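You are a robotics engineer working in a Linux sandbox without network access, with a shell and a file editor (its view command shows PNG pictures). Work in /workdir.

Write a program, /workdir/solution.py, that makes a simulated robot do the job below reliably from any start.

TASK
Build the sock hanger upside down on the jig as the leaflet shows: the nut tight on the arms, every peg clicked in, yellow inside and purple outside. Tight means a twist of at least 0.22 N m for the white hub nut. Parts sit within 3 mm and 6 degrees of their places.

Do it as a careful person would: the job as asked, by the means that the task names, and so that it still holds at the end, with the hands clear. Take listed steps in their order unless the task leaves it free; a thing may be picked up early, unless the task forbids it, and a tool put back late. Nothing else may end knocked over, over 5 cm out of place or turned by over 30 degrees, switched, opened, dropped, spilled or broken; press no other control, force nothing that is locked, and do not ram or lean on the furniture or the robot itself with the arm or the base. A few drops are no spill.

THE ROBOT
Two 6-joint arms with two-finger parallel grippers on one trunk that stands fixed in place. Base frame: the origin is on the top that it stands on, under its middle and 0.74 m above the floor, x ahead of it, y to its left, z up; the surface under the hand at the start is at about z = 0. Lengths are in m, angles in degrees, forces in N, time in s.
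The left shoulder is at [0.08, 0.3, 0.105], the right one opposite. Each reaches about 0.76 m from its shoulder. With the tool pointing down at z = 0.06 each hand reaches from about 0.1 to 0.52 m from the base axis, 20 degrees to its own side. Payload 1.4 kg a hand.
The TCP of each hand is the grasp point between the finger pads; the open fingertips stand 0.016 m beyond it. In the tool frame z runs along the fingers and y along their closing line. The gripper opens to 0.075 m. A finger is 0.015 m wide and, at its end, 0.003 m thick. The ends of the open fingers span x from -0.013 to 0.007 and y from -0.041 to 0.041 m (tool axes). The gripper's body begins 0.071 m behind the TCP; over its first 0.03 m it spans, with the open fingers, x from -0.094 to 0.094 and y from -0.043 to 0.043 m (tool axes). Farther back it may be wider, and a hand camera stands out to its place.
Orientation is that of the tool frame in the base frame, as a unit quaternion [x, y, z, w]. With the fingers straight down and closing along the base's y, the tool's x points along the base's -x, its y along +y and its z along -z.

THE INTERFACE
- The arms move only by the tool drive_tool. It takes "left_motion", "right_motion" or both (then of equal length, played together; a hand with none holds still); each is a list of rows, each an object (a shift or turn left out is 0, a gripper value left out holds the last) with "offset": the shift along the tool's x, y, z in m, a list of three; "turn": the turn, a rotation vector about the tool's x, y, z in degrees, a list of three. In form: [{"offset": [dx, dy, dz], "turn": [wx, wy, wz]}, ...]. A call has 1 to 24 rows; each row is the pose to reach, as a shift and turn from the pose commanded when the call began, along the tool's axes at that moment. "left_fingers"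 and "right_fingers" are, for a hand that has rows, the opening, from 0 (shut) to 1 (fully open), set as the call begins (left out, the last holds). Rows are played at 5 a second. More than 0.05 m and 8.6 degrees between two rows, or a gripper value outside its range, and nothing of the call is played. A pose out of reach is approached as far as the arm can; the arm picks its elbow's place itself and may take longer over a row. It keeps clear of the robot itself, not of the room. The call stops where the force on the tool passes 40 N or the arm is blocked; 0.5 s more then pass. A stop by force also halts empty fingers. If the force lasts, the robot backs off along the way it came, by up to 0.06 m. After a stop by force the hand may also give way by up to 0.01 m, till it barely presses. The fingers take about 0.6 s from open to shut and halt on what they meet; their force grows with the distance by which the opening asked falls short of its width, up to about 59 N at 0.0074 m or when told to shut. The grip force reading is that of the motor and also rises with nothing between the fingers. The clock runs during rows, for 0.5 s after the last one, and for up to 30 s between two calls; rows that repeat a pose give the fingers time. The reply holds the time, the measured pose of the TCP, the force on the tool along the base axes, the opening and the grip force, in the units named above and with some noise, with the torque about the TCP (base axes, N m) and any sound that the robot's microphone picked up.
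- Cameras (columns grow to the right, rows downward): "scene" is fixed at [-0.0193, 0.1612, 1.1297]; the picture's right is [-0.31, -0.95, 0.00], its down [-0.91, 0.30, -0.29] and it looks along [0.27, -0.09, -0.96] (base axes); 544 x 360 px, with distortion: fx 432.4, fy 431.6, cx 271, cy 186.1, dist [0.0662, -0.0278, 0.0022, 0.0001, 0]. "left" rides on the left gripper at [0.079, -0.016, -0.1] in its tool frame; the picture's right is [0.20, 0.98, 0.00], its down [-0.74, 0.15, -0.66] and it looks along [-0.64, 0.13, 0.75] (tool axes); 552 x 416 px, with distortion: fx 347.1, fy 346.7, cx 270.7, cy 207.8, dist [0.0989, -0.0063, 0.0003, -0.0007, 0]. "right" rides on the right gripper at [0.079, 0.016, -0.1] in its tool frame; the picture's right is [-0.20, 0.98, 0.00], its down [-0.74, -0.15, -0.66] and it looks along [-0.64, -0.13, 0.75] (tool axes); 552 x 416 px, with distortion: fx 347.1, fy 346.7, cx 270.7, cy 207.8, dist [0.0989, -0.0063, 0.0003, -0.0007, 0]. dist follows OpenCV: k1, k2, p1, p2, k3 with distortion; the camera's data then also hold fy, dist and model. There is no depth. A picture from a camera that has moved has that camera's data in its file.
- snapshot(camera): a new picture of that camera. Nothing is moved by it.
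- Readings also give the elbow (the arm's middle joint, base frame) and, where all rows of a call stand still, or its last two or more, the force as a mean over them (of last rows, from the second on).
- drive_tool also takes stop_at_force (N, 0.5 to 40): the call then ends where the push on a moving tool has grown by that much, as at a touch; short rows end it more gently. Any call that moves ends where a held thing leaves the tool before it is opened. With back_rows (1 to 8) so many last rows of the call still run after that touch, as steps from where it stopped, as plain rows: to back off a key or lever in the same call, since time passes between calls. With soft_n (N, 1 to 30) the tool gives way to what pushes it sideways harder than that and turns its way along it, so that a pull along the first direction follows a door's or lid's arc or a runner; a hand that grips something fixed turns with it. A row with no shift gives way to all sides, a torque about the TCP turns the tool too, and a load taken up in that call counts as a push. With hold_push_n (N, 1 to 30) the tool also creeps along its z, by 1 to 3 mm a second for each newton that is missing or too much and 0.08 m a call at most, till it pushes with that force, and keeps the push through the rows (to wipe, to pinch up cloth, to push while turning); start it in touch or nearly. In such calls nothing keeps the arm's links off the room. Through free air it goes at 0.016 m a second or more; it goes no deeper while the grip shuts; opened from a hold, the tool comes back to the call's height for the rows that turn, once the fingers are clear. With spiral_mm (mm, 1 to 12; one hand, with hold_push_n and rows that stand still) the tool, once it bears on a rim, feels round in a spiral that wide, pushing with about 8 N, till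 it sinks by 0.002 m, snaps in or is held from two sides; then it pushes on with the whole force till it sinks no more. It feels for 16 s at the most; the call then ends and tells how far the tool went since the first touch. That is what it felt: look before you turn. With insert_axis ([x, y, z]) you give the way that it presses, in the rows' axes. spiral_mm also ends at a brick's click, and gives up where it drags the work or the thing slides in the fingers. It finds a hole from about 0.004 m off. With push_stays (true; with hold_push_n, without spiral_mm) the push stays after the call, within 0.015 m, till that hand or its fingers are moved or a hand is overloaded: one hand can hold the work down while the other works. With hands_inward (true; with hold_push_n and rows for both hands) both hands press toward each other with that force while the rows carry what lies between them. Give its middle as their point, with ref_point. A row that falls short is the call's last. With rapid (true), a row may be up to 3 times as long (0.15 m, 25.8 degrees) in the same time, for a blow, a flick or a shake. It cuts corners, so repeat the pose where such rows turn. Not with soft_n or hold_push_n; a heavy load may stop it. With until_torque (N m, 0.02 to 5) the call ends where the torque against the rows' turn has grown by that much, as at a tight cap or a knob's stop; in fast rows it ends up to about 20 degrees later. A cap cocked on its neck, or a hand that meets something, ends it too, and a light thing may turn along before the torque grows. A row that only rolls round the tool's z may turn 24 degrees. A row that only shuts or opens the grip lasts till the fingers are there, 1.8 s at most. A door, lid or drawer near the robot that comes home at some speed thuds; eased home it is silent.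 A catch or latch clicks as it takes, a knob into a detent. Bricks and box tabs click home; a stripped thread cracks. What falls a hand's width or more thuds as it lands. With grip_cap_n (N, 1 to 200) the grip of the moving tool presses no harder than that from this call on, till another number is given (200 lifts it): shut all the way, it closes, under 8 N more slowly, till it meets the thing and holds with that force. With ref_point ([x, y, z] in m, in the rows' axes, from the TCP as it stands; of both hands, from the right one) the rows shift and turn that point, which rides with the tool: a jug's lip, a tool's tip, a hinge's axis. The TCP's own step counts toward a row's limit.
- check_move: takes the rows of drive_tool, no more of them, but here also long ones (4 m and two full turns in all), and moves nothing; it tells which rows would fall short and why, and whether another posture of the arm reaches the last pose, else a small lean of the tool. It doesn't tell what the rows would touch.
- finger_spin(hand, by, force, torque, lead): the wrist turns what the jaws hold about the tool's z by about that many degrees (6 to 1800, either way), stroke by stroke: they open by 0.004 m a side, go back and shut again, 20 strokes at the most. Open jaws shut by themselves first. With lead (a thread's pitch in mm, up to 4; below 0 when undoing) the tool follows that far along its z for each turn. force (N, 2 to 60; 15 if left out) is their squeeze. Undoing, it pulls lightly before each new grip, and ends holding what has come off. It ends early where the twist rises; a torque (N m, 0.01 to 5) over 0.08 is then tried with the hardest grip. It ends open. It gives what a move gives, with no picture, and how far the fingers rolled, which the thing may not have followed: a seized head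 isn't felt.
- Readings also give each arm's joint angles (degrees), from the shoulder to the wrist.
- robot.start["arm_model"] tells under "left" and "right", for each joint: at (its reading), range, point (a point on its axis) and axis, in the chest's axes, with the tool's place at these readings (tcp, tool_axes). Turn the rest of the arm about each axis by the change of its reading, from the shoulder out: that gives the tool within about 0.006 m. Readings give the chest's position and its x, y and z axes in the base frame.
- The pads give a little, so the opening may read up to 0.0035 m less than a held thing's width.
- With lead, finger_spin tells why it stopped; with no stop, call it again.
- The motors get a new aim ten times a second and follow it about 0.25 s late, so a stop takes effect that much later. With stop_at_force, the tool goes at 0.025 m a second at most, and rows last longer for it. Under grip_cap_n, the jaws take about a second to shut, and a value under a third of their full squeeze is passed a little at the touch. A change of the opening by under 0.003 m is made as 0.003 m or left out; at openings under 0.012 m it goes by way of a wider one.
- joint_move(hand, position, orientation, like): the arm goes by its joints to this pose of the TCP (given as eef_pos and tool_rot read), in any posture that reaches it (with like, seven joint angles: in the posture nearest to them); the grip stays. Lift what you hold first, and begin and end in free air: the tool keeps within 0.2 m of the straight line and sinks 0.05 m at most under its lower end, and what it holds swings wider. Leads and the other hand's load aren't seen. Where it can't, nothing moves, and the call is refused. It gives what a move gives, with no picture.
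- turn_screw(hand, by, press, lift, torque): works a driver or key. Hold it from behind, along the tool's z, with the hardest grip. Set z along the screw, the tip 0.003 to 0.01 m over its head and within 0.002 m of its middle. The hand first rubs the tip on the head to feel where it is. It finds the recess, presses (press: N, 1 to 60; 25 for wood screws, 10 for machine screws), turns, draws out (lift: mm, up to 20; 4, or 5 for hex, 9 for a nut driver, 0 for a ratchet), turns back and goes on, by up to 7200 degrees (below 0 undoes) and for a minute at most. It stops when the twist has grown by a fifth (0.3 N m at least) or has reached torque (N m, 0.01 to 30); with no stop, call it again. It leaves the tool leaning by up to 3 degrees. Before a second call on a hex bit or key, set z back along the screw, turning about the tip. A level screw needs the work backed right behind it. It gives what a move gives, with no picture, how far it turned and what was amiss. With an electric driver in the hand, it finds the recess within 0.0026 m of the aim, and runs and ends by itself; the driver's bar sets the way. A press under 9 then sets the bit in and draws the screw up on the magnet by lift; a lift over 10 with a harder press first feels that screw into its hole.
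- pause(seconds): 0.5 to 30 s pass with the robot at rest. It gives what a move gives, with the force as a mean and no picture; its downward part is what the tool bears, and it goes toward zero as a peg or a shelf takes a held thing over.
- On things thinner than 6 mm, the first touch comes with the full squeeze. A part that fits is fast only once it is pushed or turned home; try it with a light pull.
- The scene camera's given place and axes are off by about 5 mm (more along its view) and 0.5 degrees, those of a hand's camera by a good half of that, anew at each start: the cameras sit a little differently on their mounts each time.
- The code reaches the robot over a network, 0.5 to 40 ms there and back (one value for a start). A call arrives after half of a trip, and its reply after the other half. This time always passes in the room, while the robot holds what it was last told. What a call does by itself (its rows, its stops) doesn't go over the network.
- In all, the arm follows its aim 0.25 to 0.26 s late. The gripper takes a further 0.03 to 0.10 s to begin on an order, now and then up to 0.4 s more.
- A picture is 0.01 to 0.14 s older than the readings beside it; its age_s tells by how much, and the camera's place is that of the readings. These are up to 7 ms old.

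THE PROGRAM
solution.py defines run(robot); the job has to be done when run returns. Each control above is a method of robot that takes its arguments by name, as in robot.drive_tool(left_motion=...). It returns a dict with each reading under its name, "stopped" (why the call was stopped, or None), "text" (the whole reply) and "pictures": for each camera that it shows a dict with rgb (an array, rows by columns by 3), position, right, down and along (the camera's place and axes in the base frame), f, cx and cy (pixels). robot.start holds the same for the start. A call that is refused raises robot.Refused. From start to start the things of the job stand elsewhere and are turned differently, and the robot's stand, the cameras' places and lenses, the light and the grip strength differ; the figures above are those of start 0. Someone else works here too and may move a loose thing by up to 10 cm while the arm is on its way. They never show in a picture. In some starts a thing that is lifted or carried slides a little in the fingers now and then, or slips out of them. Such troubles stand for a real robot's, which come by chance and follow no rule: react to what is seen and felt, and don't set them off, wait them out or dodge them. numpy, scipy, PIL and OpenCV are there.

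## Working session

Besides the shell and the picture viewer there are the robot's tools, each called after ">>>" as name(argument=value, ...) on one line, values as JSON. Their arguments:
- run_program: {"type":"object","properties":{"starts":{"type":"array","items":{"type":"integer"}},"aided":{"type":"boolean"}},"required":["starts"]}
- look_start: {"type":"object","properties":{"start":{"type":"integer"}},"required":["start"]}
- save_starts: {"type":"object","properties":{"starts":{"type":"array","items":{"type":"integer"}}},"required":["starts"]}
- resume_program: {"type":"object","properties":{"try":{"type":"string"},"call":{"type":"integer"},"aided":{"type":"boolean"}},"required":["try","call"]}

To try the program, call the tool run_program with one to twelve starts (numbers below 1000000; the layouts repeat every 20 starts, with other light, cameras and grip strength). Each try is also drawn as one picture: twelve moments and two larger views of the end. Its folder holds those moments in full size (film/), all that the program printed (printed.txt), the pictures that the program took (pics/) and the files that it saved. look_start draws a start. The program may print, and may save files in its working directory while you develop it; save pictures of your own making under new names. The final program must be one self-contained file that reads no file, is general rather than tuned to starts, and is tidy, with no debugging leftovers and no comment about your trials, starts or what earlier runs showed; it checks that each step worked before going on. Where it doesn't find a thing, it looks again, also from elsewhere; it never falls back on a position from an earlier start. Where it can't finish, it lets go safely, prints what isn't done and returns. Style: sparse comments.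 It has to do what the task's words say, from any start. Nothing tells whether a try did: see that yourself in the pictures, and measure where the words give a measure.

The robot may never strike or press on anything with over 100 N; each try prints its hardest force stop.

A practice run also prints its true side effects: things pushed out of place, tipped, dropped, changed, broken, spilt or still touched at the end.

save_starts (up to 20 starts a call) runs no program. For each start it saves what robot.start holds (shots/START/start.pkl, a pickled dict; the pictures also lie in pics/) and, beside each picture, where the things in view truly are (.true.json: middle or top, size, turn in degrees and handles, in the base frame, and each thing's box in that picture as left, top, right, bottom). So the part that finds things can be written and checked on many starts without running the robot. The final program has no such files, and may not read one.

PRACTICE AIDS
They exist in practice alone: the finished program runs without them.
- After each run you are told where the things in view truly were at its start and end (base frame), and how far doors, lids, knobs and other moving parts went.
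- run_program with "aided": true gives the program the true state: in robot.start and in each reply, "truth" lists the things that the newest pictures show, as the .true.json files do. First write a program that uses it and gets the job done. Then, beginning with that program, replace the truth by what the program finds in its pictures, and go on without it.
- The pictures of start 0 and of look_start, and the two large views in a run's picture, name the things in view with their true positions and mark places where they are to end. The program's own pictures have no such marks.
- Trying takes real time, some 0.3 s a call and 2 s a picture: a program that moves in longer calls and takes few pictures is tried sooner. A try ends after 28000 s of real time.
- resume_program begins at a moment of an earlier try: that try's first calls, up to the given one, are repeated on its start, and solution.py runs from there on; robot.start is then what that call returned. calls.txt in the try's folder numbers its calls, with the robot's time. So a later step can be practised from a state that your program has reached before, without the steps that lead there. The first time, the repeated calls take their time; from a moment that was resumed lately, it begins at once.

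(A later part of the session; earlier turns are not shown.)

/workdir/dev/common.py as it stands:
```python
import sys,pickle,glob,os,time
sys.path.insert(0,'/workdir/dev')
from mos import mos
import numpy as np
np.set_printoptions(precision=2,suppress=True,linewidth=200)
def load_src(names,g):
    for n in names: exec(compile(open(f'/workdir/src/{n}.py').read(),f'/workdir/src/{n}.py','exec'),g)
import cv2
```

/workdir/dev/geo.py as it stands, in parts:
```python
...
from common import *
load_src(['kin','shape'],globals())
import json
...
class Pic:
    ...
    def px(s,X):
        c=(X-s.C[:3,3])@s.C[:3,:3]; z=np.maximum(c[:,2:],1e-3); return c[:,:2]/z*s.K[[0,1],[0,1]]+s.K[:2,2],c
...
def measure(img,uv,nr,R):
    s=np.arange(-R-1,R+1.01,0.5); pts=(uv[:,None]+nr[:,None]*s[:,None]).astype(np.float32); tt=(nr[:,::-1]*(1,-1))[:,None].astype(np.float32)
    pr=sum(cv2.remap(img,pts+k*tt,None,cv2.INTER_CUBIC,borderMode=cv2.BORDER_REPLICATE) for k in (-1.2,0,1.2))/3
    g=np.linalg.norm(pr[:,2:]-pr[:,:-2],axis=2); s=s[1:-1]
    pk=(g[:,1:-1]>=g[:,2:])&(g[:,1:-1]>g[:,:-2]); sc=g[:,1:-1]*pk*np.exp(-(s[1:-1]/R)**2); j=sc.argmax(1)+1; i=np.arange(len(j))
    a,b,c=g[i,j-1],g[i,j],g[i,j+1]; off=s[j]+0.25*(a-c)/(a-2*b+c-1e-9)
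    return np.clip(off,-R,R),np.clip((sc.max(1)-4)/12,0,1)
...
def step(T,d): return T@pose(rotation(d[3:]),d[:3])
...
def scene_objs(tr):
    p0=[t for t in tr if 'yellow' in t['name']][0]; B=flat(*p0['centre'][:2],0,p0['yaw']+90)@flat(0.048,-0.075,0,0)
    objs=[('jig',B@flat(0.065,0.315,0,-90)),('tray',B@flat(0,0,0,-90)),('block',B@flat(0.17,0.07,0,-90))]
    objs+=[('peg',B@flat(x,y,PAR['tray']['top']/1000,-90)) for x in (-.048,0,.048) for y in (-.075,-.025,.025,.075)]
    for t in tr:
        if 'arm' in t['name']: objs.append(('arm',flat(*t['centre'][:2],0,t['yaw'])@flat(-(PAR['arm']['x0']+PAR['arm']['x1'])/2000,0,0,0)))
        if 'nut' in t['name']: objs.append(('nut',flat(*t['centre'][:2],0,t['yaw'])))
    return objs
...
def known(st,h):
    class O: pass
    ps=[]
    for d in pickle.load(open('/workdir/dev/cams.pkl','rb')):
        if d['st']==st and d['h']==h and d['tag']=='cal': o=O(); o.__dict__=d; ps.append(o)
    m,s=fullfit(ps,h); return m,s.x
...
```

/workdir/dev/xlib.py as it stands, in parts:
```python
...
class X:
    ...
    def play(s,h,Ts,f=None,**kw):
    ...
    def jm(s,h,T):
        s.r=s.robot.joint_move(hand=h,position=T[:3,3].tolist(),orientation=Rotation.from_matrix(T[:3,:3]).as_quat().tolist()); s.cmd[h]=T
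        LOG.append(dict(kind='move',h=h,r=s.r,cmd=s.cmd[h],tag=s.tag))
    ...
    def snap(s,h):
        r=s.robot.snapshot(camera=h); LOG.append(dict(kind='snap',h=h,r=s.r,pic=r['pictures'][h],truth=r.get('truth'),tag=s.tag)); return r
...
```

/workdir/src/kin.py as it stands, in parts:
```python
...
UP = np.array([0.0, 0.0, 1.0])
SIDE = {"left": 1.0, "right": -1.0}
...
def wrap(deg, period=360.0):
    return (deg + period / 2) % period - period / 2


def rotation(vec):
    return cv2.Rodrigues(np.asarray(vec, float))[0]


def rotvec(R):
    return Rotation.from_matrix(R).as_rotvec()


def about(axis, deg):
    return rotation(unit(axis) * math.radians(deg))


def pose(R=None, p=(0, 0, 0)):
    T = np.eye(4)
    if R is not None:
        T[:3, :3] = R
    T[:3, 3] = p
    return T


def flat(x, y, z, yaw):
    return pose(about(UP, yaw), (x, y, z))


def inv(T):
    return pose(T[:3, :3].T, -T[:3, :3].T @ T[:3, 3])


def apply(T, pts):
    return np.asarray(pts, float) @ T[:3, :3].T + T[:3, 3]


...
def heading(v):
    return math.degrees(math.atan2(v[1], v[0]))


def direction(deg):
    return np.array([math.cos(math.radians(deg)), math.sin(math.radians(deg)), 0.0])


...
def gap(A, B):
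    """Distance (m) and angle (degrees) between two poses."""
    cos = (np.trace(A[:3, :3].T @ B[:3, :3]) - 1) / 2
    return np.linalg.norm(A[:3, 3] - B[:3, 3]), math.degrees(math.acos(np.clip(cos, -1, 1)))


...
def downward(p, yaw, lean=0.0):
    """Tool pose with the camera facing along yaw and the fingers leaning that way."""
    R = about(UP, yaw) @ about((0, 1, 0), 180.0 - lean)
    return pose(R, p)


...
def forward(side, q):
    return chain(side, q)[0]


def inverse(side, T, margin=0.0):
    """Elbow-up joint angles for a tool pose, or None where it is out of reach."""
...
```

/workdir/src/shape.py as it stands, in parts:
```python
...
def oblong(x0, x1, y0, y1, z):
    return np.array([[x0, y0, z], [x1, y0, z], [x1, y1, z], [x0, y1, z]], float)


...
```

View /workdir/v/a.png

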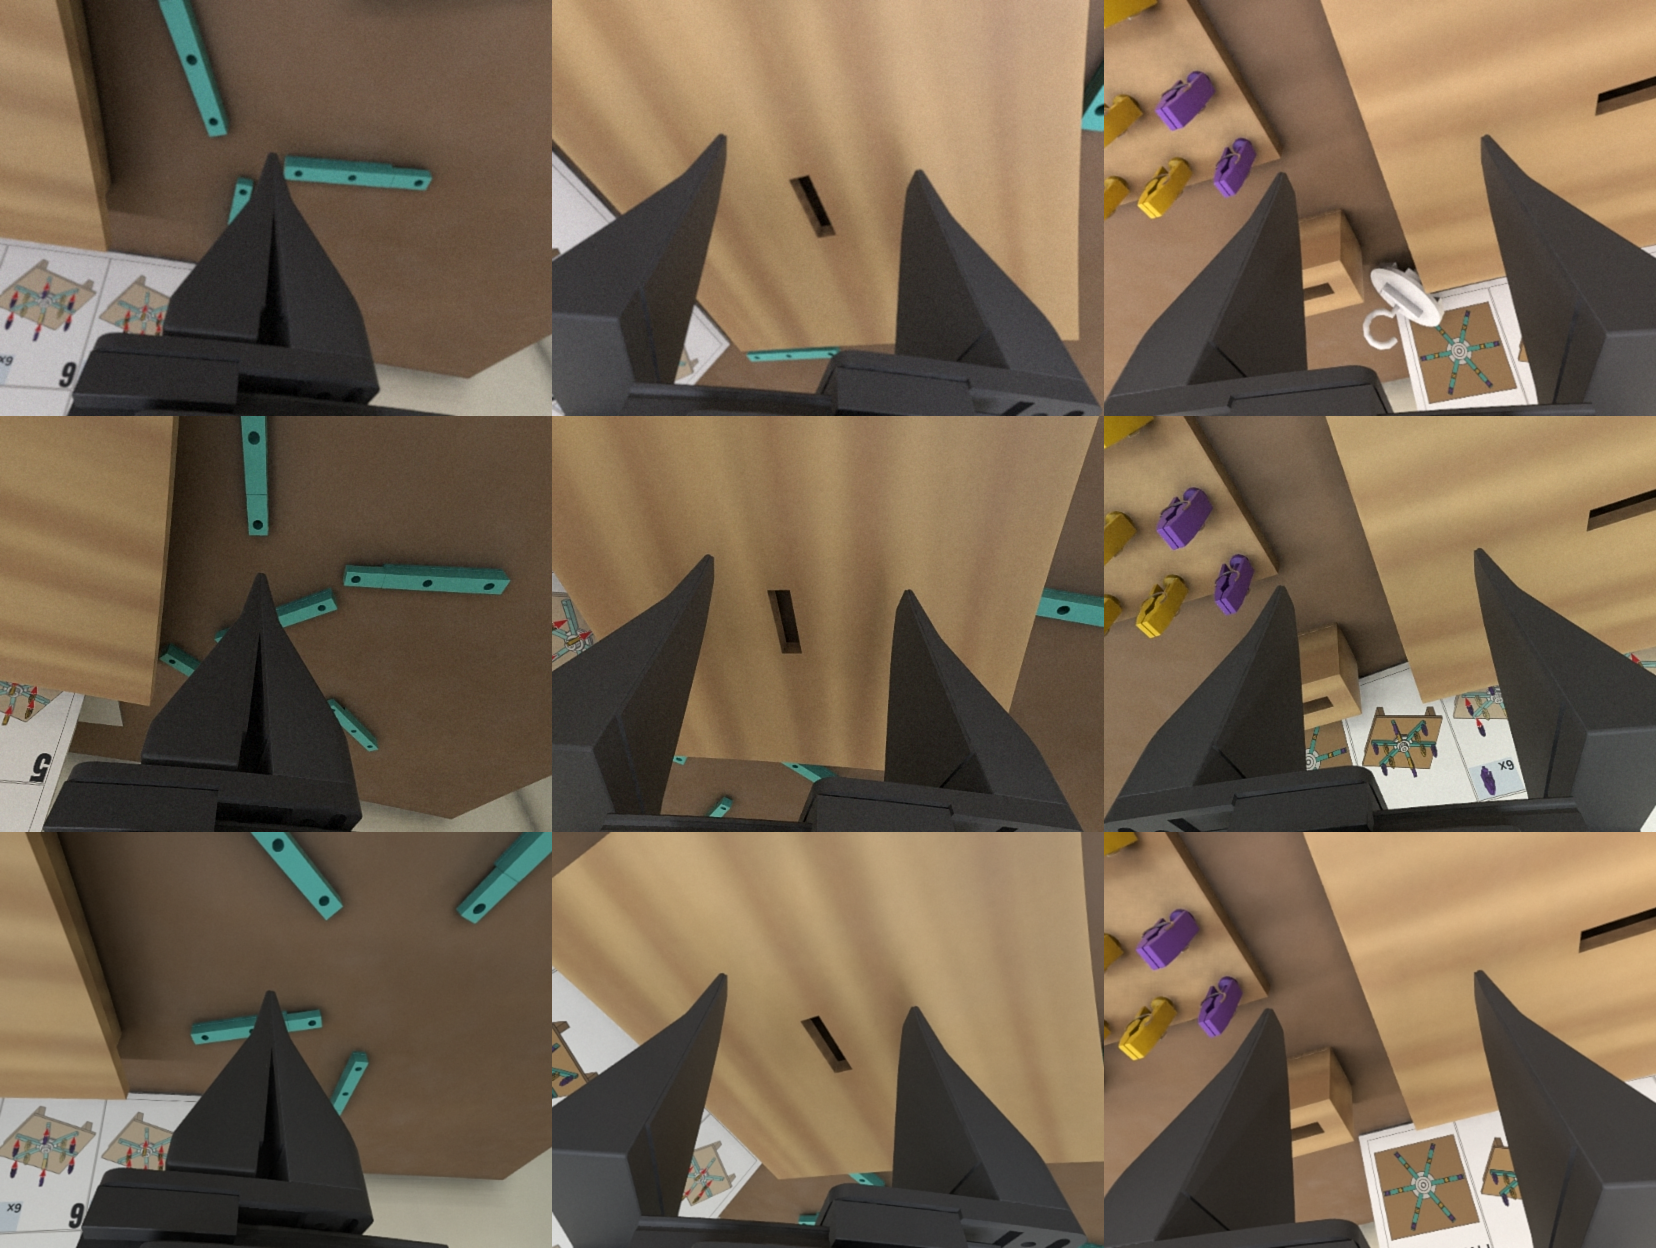

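```bash
cd /workdir && cat > dev/c8.py <<'E'
from geo import *
MOUNT={'left':pose(rotation(np.radians((-34.36,-27.97,74.65))),(0.079,-0.016,-0.1)),'right':pose(rotation(np.radians((-29.52,-36.26,96.78))),(0.079,0.016,-0.1))}
D=[]
for st in (7,10,15):
    L=pickle.load(open(f'runs/005_start{st}/log.pkl','rb'))
    for h in SIDE:
        m,th=known(st,h)
        S=[e for e in L if e['kind']=='snap' and e['h']==h]
        F=[e for e in S if e['tag']=='fingers']+[e for e in S if e['tag']=='cal'][3:5]
        for e in F:
            p=Pic(e['pic'],False); q=np.delete(e['r'][h+'_joint angles'],2)
            M0=inv(pose(Rotation.from_quat(e['r'][h+'_tool_rot']).as_matrix(),e['r'][h+'_eef_pos']))@p.C0
            p.C=step(MOUNT[h],np.r_[th[6:9]*1e-3,np.radians(th[9:12])]); p.w=e['r'][h+'_gripper_width']; p.key=(st,h); D.append(p)
        print(M0[:3,3]*1e3,np.degrees(rotvec(M0[:3,:3])),[p.w for p in D[-7:]])
pickle.dump(D,open('dev/fingers.pkl','wb'))
ims=[]
for p in D[3::7]:
    im=cv2.resize((255*(p.u8[...,::-1]/255.)**.5).astype(np.uint8),None,fx=5,fy=5,interpolation=cv2.INTER_CUBIC)
    for X in ((3,0,15.5),(3,0,0),(3,0,-20)):
        u=p.px(np.array([X])/1000)[0][0]; cv2.circle(im,tuple(((u+.5)*5).astype(int).tolist()),3,(0,0,255),-1)
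    u=(p.px(np.array([[3,0,15.5]])/1000)[0][0]*5).astype(int); ims.append(im[u[1]-60:u[1]+400,u[0]-120:u[0]+120])
mos(ims,'v/a.png',6)
mos([(255*(p.u8[...,::-1]/255.)**.5).astype(np.uint8) for p in (D[30],D[33])],'v/b.png',2,1.5)
E
python3 dev/c8.py
```

```text
left [-0.71  0.8   0.1   0.94 -1.06  0.63  0.92  1.49 -0.16 -0.04 -0.09 -0.1   3.44  0.21  0.87  0.18 -0.24] med 0.32
[ 78.46 -15.82 -99.56] [-34.29 -28.08  74.73] [0.0559, 0.038, 0.019, 0.0, 0.0749, 0.0749, 0.0749]
right [-0.01  0.13  0.46  1.85 -0.64  1.94 -2.81  0.71  4.2   0.08 -0.    0.05  9.95 -1.24 -1.45  0.04  0.05] med 0.24
[  79.2    16.1  -100.14] [-29.34 -36.15  96.78] [0.0559, 0.038, 0.019, 0.0, 0.0749, 0.0749, 0.0749]
left [-0.73  0.04  0.58  1.   -2.4   4.02  4.59 -0.23  0.86 -0.05  0.16  0.06  6.83  5.47  1.55  0.27  0.26] med 0.25
[ 78.93 -16.71 -99.23] [-34.42 -27.98  74.61] [0.0559, 0.0381, 0.019, 0.0, 0.0745, 0.075, 0.075]
right [ 0.13  0.21 -0.17  2.68 -0.54  1.24 -2.26  1.3   1.53  0.12  0.22  0.29 11.43 -3.24 -1.2   0.1   0.22] med 0.24
[  78.02   17.45 -100.27] [-29.37 -36.23  96.84] [0.0559, 0.0381, 0.019, 0.0, 0.0748, 0.075, 0.075]
left [ 0.31  0.3   0.13 -0.19  1.63 -5.75  0.76 -0.41 -3.83 -0.06  0.1   0.1   0.34 -5.89  0.9   0.11 -0.04] med 0.29
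[ 78.94 -15.95 -99.75] [-34.29 -27.95  74.61] [0.056, 0.0381, 0.019, 0.0, 0.0742, 0.075, 0.075]
right [-0.4   0.09  0.71  0.73 -1.97  1.39  0.37 -0.84  8.41  0.25  0.11  0.11  6.05 -4.46 -0.55 -0.07 -0.04] med 0.26
[  78.05   16.61 -100.22] [-29.47 -36.18  96.75] [0.056, 0.0381, 0.019, 0.0, 0.0749, 0.075, 0.075]
```

View /workdir/v/a.png

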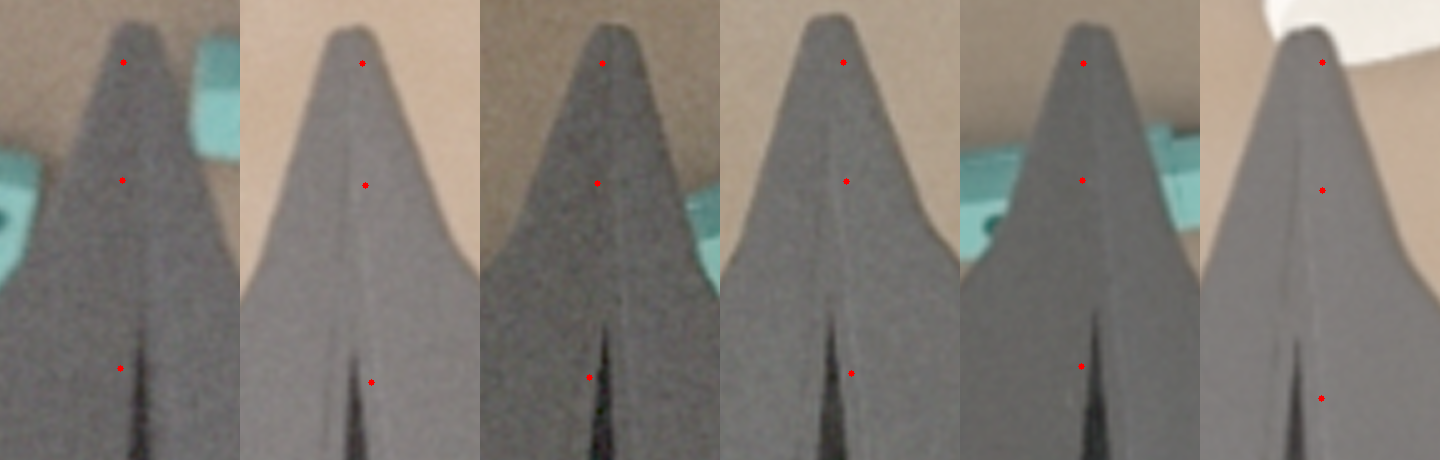

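View /workdir/v/b.png

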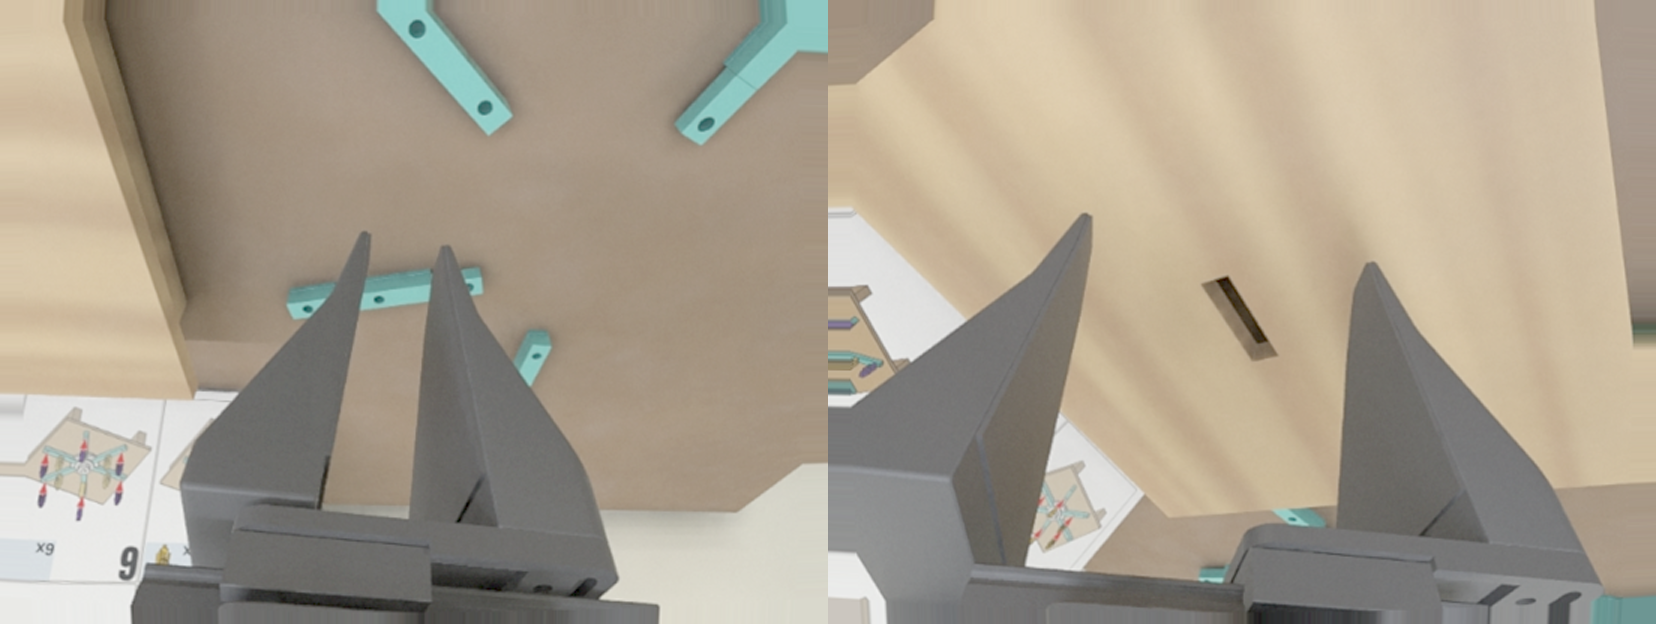

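```bash
cd /workdir && cat > dev/c9.py <<'E'
from geo import *
D=pickle.load(open('dev/fingers.pkl','rb')); keys=list(dict.fromkeys(p.key for p in D))
for p in D:
    g=cv2.GaussianBlur(p.u8.astype(np.float32),(0,0),0.8); dark=((g.max(2)-g.min(2))<0.24*g.max(2))&(g.max(2)<115)|(g.max(2)<35)
    lab,n=ndimage.label(ndimage.binary_opening(dark,iterations=1)); m=ndimage.binary_fill_holes(np.isin(lab,[l for l in np.unique(lab[-12]) if l]))
    c=np.concatenate(cv2.findContours(m.astype(np.uint8),cv2.RETR_EXTERNAL,cv2.CHAIN_APPROX_NONE)[0])[:,0]
    s=cv2.GaussianBlur(m.astype(np.float32),(0,0),1.5); gy,gx=np.gradient(s); n=-np.column_stack([gx[c[:,1],c[:,0]],gy[c[:,1],c[:,0]]]); n/=np.linalg.norm(n,axis=1,keepdims=True)+1e-9
    o,w=measure(g,c.astype(float),n,2.5); u=c+n*o[:,None]
    ray=np.column_stack([(u-p.K[:2,2])/347,np.ones(len(u))])@p.C[:3,:3].T; X=p.C[:3,3]+ray*((0.003-p.C[0,3])/ray[:,:1])
    ok=(w>.3)&p.ok[c[:,1],c[:,0]]&(X[:,2]>-0.05)&((X[:,2]>0.008)|(np.arange(len(u))%5==0)); p.u=u[ok]; p.Ck=p.C.copy()
names='z0 f0 b0 o0 z1 f1 b1 o1 z2 f2 b2 i2 o2 f3 b3 i3 o3'.split()
x0=np.array([16,5,-6,2, -8,4,-30,7, -48,3,-80,2,23, 3,-95,3,25.]); sg=np.array([.3,2,2,1, 5,2,5,3, 5,2,5,2,5, 2,5,2,5])
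def solids(x):
    P=dict(zip(names,x)); R=[oblong(P['b0'],P['f0'],0,P['o0'],P['z0']),oblong(P['b1'],P['f1'],0,P['o1'],P['z1']),oblong(P['b2'],P['f2'],P['i2'],P['o2'],P['z2']),oblong(P['b3'],P['f3'],P['i3'],P['o3'],-62)]
    return [np.concatenate(R[i:i+2])/1000 for i in range(3)]
def hulls(p,S):
    for s in (1,-1):
        for so in S:
            uv=p.px((so+(0,p.w/2,0))*(1,s,1))[0]; yield uv[cv2.convexHull(uv.astype(np.float32),returnPoints=False)[:,0]]
def res(x):
    S=solids(x); out=[(x[:len(x0)]-x0)/sg*3,x[len(x0):]/np.tile([.8]*3+[.15]*3,6)*3]
    for p in D:
        d=x[len(x0):].reshape(-1,6)[keys.index(p.key)]; p.C=step(p.Ck,np.r_[d[:3]*1e-3,np.radians(d[3:])]); ds=[]
        for H in hulls(p,S):
            e=np.roll(H,-1,0)-H; n=e[:,::-1]*(1,-1)/np.linalg.norm(e,axis=1,keepdims=True); n*=np.sign((n*(H-H.mean(0))).sum(1))[:,None]; ds.append((p.u@n.T-(n*H).sum(1)).max(1))
        out.append(np.min(ds,0))
    return np.concatenate(out)
r=least_squares(res,np.r_[x0,np.zeros(36)],loss='soft_l1',f_scale=1,max_nfev=25)
def rob(x):
    v=res(x); n=len(x); v[n:]=np.sign(v[n:])*np.sqrt(np.log1p((v[n:]/.5)**2))*.5; return v
r=least_squares(rob,r.x,max_nfev=25)
print(dict(zip(names,r.x.round(2).tolist())),'\n',r.x[len(x0):].reshape(-1,6),np.percentile(abs(res(r.x)),[50,75,90]))
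ims=[]
for p in (D[30],D[33],D[36],D[10]):
    im=cv2.resize((255*(p.u8[...,::-1]/255.)**.5).astype(np.uint8),None,fx=1.5,fy=1.5)
    for H in hulls(p,solids(r.x)): cv2.polylines(im,[((H*1.5+.25)*16).astype(np.int32)],True,(0,0,255),1,cv2.LINE_AA,4)
    for z in (-.055,-.06,-.065): cv2.polylines(im,[(p.px(np.array([[.005,-.043,z],[.005,.043,z]]))[0]*1.5).astype(np.int32)],True,(0,255,0),1)
    ims.append(im[170:])
mos(ims,'v/a.png',2)
E
time python3 dev/c9.py
```

```text
{'z0': 15.88, 'f0': 6.27, 'b0': -6.0, 'o0': 2.74, 'z1': -11.24, 'f1': 6.67, 'b1': -26.2, 'o1': 7.29, 'z2': -49.32, 'f2': 6.44, 'b2': -75.25, 'i2': 6.0, 'o2': 23.35, 'f3': 2.75, 'b3': -95.0, 'i3': 3.0, 'o3': 25.5} 
 [[-0.47  0.01  0.44  0.01 -0.04  0.07]
 [ 0.27 -0.24  0.45  0.02  0.02  0.07]
 [-0.34 -0.13  0.16 -0.02 -0.04  0.09]
 [ 0.39  0.73 -0.57 -0.01  0.04  0.08]
 [-0.16  0.07  0.36 -0.03 -0.03  0.15]
 [ 0.47 -0.37  0.53  0.02  0.04  0.06]] [0.21 0.64 2.81]
real	0m27.504s
user	0m31.959s
sys	0m0.076s
```

View /workdir/v/a.png

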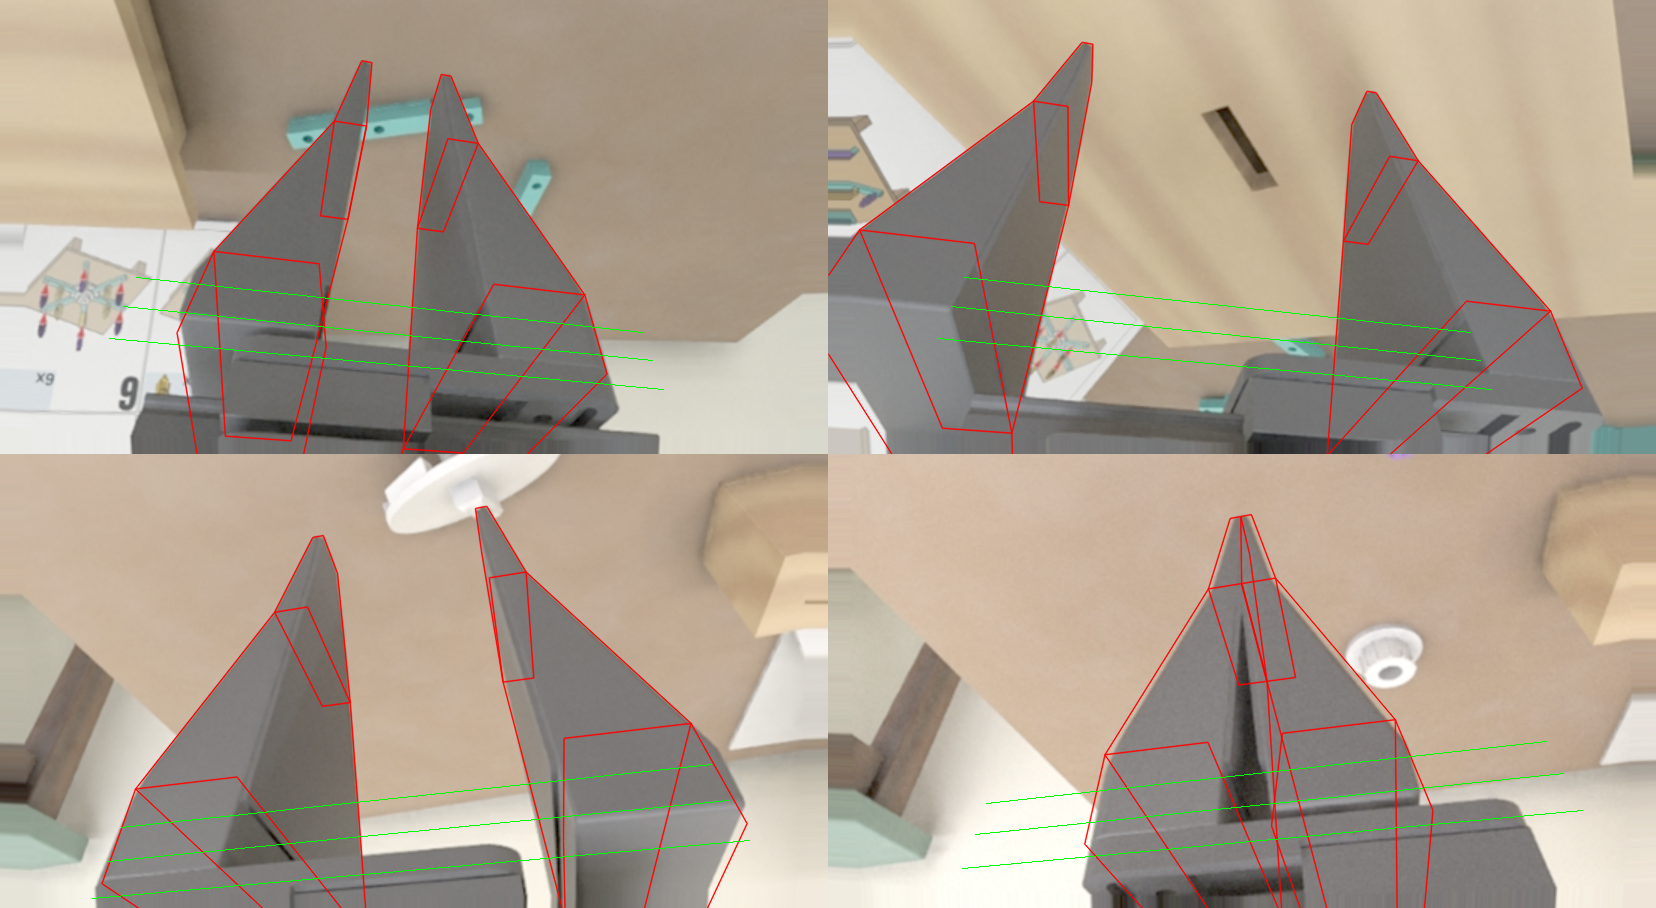

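```bash
cd /workdir && sed -i "s/^D=pickle.load(open('dev\/fingers.pkl','rb')); /D=[p for p in pickle.load(open('dev\/fingers.pkl','rb')) if p.w>0.005]; /; s/(D\[30\],D\[33\],D\[36\],D\[10\])/(D[2],D[9])/" dev/c9.py && python3 dev/c9.py; cat > dev/c10.py <<'E'
from geo import *
C={0:dict(TL=(122,28),BR=(306,86)),1:dict(TL=(94,95),TR=(233,26),BR=(261,109),BL=(151,171)),10:dict(TL=(220,41),TR=(368,49),BR=(354,138)),16:dict(TL=(99,85),TR=(232,30),BR=(261,115),BL=(149,172)),19:dict(TL=(42,135),TR=(180,24),BR=(234,110),BL=(127,205)),8:dict(TL=(42,87),BL=(95,217)),3:dict(TL=(91,74),BL=(145,191)),6:dict(TL=(83,106),BL=(145,212)),14:dict(TL=(70,149),BL=(154,222)),4:dict(TL=(64,108),TR=(213,15),BR=(252,111)),11:dict(TL=(53,118),BL=(143,178),BR=(212,81))}
P={s:Pic(pickle.load(open(f'shots/{s}/start.pkl','rb'))['pictures']['scene'],False) for s in C}
def cor(x,k): return np.array([x[1]*(k[0]=='T'),x[0]/2*(1 if k[1]=='L' else -1),x[2] if k[0]=='T' else x[3]])
def res(x): return np.concatenate([P[s].px(apply(flat(x[4+3*i],x[5+3*i],0,x[6+3*i]),[cor(x,k)]))[0][0]-u for i,s in enumerate(C) for k,u in C[s].items()]+[[x[3]/.002]])
r=least_squares(res,np.r_[.42,.1,.25,0,np.tile([.55,0,0],len(C))],loss='soft_l1',f_scale=3); print(r.x[:4]*1e3,np.median(abs(r.fun)))
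ims=[]
for i,s in enumerate(C):
    T=flat(r.x[4+3*i],r.x[5+3*i],0,r.x[6+3*i]); J=scene_objs(json.load(open(f'shots/{s}/pics/000_scene.true.json'))['things'])[0][1]@flat(0,0,0,90); D=inv(J)@T
    print(s,r.x[4+3*i:7+3*i],D[:2,3]*1e3,round(heading(D[:3,0])))
    if s in (3,6,8,14,19,1):
        u=P[s].px(apply(T,[(.08,.1,.1)]))[0][0].astype(int); x,y=np.maximum(u-(100,95),0); ims.append(P[s].u8[y:y+190,x:x+200,::-1])
mos(ims,'v/a.png',3,2.5)
E
python3 dev/c10.py
```

```text
{'z0': 15.89, 'f0': 6.23, 'b0': -5.97, 'o0': 2.77, 'z1': -11.07, 'f1': 6.5, 'b1': -26.18, 'o1': 7.38, 'z2': -50.51, 'f2': 6.33, 'b2': -75.61, 'i2': 5.99, 'o2': 23.96, 'f3': 3.24, 'b3': -95.0, 'i3': 3.0, 'o3': 28.21} 
 [[-0.51  0.02  0.41  0.01 -0.04  0.08]
 [ 0.3  -0.24  0.46  0.02  0.01  0.07]
 [-0.35 -0.13  0.15 -0.02 -0.04  0.09]
 [ 0.42  0.74 -0.57 -0.01  0.03  0.08]
 [-0.19  0.06  0.36 -0.03 -0.02  0.15]
 [ 0.51 -0.36  0.51  0.02  0.03  0.05]] [0.18 0.41 1.82]
[422.95 157.69 262.31  -0.8 ] 0.647507465841187
0 [0.55 0.07 1.7 ] [214.    23.14] 2
1 [ 0.61  0.35 -2.28] [217.97  -0.8 ] -2
10 [0.54 0.03 6.89] [ 148.32 -123.16] 7
16 [ 0.62  0.22 -5.5 ] [226.21  68.19] -5
19 [ 0.6   0.03 -1.76] [206.19  29.6 ] -2
8 [ 0.6   0.25 -6.71] [208.52 104.35] -7
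3 [ 0.62  0.07 -1.15] [230.17 -75.09] -1
6 [  0.58   0.03 -46.05] [200.98 -14.01] -1
14 [ 0.62  0.03 -4.66] [228.55 -20.18] -5
4 [0.57 0.04 9.01] [177.53 -12.74] 9
11 [ 0.59 -0.12 -8.97] [203.34 -69.95] -9
```

View /workdir/v/a.png

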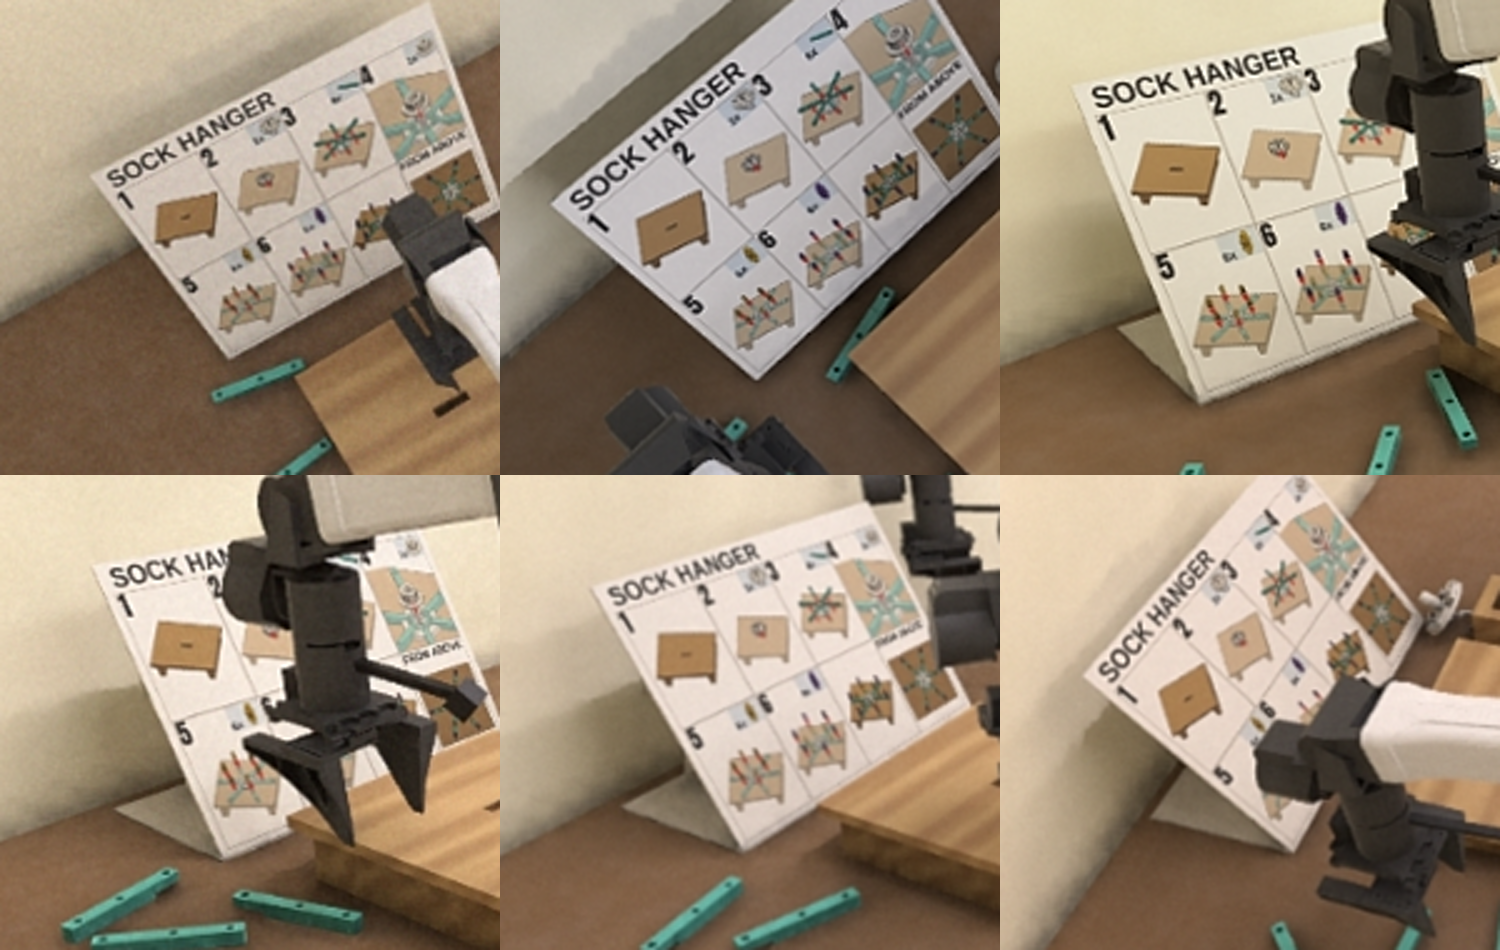

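```bash
cd /workdir
cat > dev/c11.py <<'E'
from geo import *
for s in range(20):
    tr={}
    for f in glob.glob(f'shots/{s}/pics/*.true.json'):
        for t in json.load(open(f))['things']: tr[(t['name'],tuple(t['centre']))]=t
    J=scene_objs(json.load(open(f'shots/{s}/pics/000_scene.true.json'))['things'])[0][1]
    def pol(c):
        o=[(math.hypot(c[0]-.06,c[1]-.3*k),heading((c[0]-.06,c[1]-.3*k)),n) for k,n in((1,'L'),(-1,'R'))]; return min(o)
    out=[]
    for t in tr.values():
        if 'peg' in t['name']: continue
        r,a,n=pol(t['centre']); k='A' if 'arm' in t['name'] else 'nut' if 'nut' in t['name'] else 'hub%d'%t['tilt']
        if k!='A' or r>.42 or r<.17: out.append(f"{k}:{n}{r:.2f}@{a:.0f}/{wrap(t['yaw']-a):.0f}")
    print(s,'jig %.2f,%.2f %s%.2f'%(*J[:2,3],pol(J[:3,3])[2],pol(J[:3,3])[0]),' '.join(out))
E
python3 dev/c11.py; grep -v "^ *\[" runs/005_start7/printed.txt | sed -n 7,9p | cut -c1-900
```

```text
0 jig 0.34,0.05 L0.38 hub55:R0.33@-15/178 A:L0.44@6/-92 A:L0.11@1/53 nut:L0.51@-30/-177
1 jig 0.39,0.35 L0.33 hub57:L0.57@-26/-59 A:L0.56@25/-126 A:L0.46@35/62 A:L0.44@66/-86 A:L0.43@45/-134 nut:R0.26@46/-17
2 jig 0.39,0.00 L0.45 hub0:R0.44@7/-97 A:L0.51@2/-113 nut:R0.42@-19/89
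3 jig 0.39,0.15 L0.36 hub0:R0.48@25/-115 A:L0.56@13/87 A:L0.48@16/-147 A:L0.15@5/113 nut:R0.15@57/-134
4 jig 0.39,0.05 L0.41 hub139:R0.38@4/-82 A:L0.11@-53/143 A:L0.45@4/-173 nut:R0.59@6/-9
5 jig 0.34,0.05 L0.37 hub0:R0.37@25/-115 A:L0.08@-10/-86 A:L0.14@71/93 A:L0.45@16/178 nut:R0.38@3/133
6 jig 0.45,0.18 L0.41 hub139:R0.17@43/-11 A:L0.57@10/-45 A:L0.54@28/-2 A:L0.62@0/-154 A:L0.71@-2/-126 nut:R0.17@24/-155
7 jig 0.34,0.10 L0.34 hub139:R0.51@26/-156 A:L0.42@6/-6 nut:R0.47@1/-4
8 jig 0.39,0.15 L0.36 hub139:R0.20@-12/7 A:L0.50@33/-82 A:L0.16@5/-12 nut:R0.21@59/-31
9 jig 0.45,0.18 L0.41 hub139:R0.14@27/20 A:L0.55@31/136 A:L0.61@18/-128 A:L0.56@1/138 A:L0.67@-6/-135 A:L0.72@4/51 nut:R0.16@80/-123
10 jig 0.39,0.15 L0.36 hub139:R0.56@6/-150 A:L0.49@5/-126 A:L0.57@24/28 nut:R0.20@62/-84
11 jig 0.39,-0.05 R0.41 hub139:R0.16@91/-92 A:L0.43@-14/-61 A:L0.57@-7/60 nut:R0.45@-15/110
12 jig 0.39,0.25 L0.33 hub139:L0.13@-39/-40 A:L0.12@-5/118 A:L0.55@18/-97 A:L0.43@27/-107 A:L0.50@26/-121 nut:R0.48@18/121
13 jig 0.39,0.10 L0.39 hub55:R0.40@9/-36 A:L0.14@-4/-129 A:L0.47@27/74 A:L0.50@10/50 nut:R0.63@10/156
14 jig 0.39,0.05 L0.41 hub55:R0.52@13/-93 A:L0.49@9/127 nut:R0.12@-32/-99
15 jig 0.34,0.10 L0.34 hub139:R0.31@-4/22 A:L0.08@27/-114 A:L0.15@-48/102 A:L0.50@19/158 nut:R0.19@-26/169
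16 jig 0.39,0.15 L0.36 hub55:R0.49@13/-176 A:L0.14@-28/-4 A:L0.44@31/112 A:L0.50@24/63 nut:R0.10@20/7
17 jig 0.39,0.05 L0.41 hub55:R0.53@8/-88 A:L0.16@-47/-90 A:L0.51@-0/-100 nut:R0.38@-15/103
18 jig 0.34,0.00 L0.41 hub139:R0.56@-8/131 nut:R0.33@-38/63
19 jig 0.39,0.00 L0.45 hub4:R0.48@10/-100 A:L0.53@-20/124 A:L0.51@4/91 A:L0.15@-12/-21 nut:R0.61@5/-156
{'stopped': None, 'text': 'left hand would fall short: row 1 (row 1: joint 4 at its end (1 is at the shoulder); short by 0.23 m and 0.0 degrees; no clear posture reaches the last pose from here)', 'left hand would fall short': 'row 1 (row 1: joint 4 at its end (1 is at the shoulder); short by 0.23 m and 0.0 degrees; no clear posture reaches the last pose from here)', 'truth': [{'name': 'hanger hub', 'centre': [0.524, -0.078, 0.041], 'size': [0.084, 0.084, 0.099], 'yaw': -130.0, 'tilt': 139, 'foot_top_z': [-0.034, 0.116]}, {'name': 'hanger arm', 'centre': [0.191, 0.523, 0.008], 'size': [0.123, 0.014, 0.015], 'yaw': 95.0, 'tilt': 0, 'foot_top_z': [0.0, 0.015]}, {'name': 'hanger arm', 'centre': [0.319, 0.293, 0.008], 'size': [0.123, 0.014, 0.015], 'yaw': 23.0, 'tilt': 0, 'foot_top_z': [0.0, 0.015]}, {'name': 'hanger arm', 'centre': [0.156, 0.066, 0.008], 'size': [0.123, 0.014, 0.015], 'yaw'
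```

```bash
cd /workdir && cp src/kin.py dev/kin_old.py && sed -i "s/load_src(\['kin','shape'\],globals())/load_src(['..\/dev\/kin_old','..\/dev\/shape_old'],globals())/" dev/geo.py && cp src/shape.py dev/shape_old.py && rm dev/scenes.pkl && cat > dev/x4.py <<'E'
SWEEP=[(0,.24,.2,25,0),(35,.24,.2,25,0),(65,.24,.2,25,0),(65,.2,.16,5,20),(65,.18,.16,3,-85),(35,.24,.16,5,-30),(10,.24,.16,5,60),(-20,.24,.16,5,0),(-35,.24,.2,25,0),(-70,.22,.18,15,0),(-65,.18,.16,3,85)]
def sweep(h):
    for az,r,z,lean,roll in SWEEP:
        a=-az*SIDE[h]; yield downward((0.06,0.3*SIDE[h],z)+r*direction(a),a,lean)@pose(about(UP,roll*SIDE[h]))
def jgo(x,h,T,f=None):
    a,b=inverse(h,x.cmd[h],-3),inverse(h,T); n=2
    while True:
        Ts=[forward(h,a+(b-a)*u) for u in np.linspace(0,1,n)]
        if all(gap(A,B)[0]<.04 and gap(A,B)[1]<8 for A,B in zip(Ts,Ts[1:])): break
        n+=1
    x.play(h,Ts[1:]+Ts[-1:]*2,f)
def main(x):
    for h in SIDE:
        x.jm(h,downward((0.37,0.3*SIDE[h],0.17),0,12))
    for h in SIDE:
        x.tag='survey'
        for T in sweep(h):
            jgo(x,h,T,0.05); x.snap(h)
            if any('reach' in k for k in x.r): print('short',h,T[:3,3])
E
cat dev/kin_old.py dev/xlib.py dev/x4.py > solution.py && python3 -c "
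from solution import *
for T in sweep('left'): print(inverse('left',T))
print(inverse('left',downward((0.37,0.3,0.17),0,12)))"; df -h /workdir | tail -1
```

```text
[ -0.   -17.84 103.09  69.75  90.    -0.  ]
[ 35.   -17.84 103.09  69.75  90.     0.  ]
[ 65.   -17.84 103.09  69.75  90.     0.  ]
[ 68.8  -10.59 105.58  80.03  90.33 -16.22]
[ 50.95 -20.16 113.1   84.15  89.27  70.97]
[30.23 -2.6  98.62 79.   89.58 25.24]
[ 18.76  -5.66 101.76  78.95  90.76 -51.28]
[-20.    -1.52  97.46  79.06  90.     0.  ]
[-35.   -17.84 103.09  69.75  90.    -0.  ]
[-70.   -14.05 103.49  75.56  90.    -0.  ]
[-50.95 -20.16 113.1   84.15  90.73 -70.97]
[-0.    7.7  85.19 75.11 90.   -0.  ]
/dev/vda        252G  2.0G   80G   3% /
```

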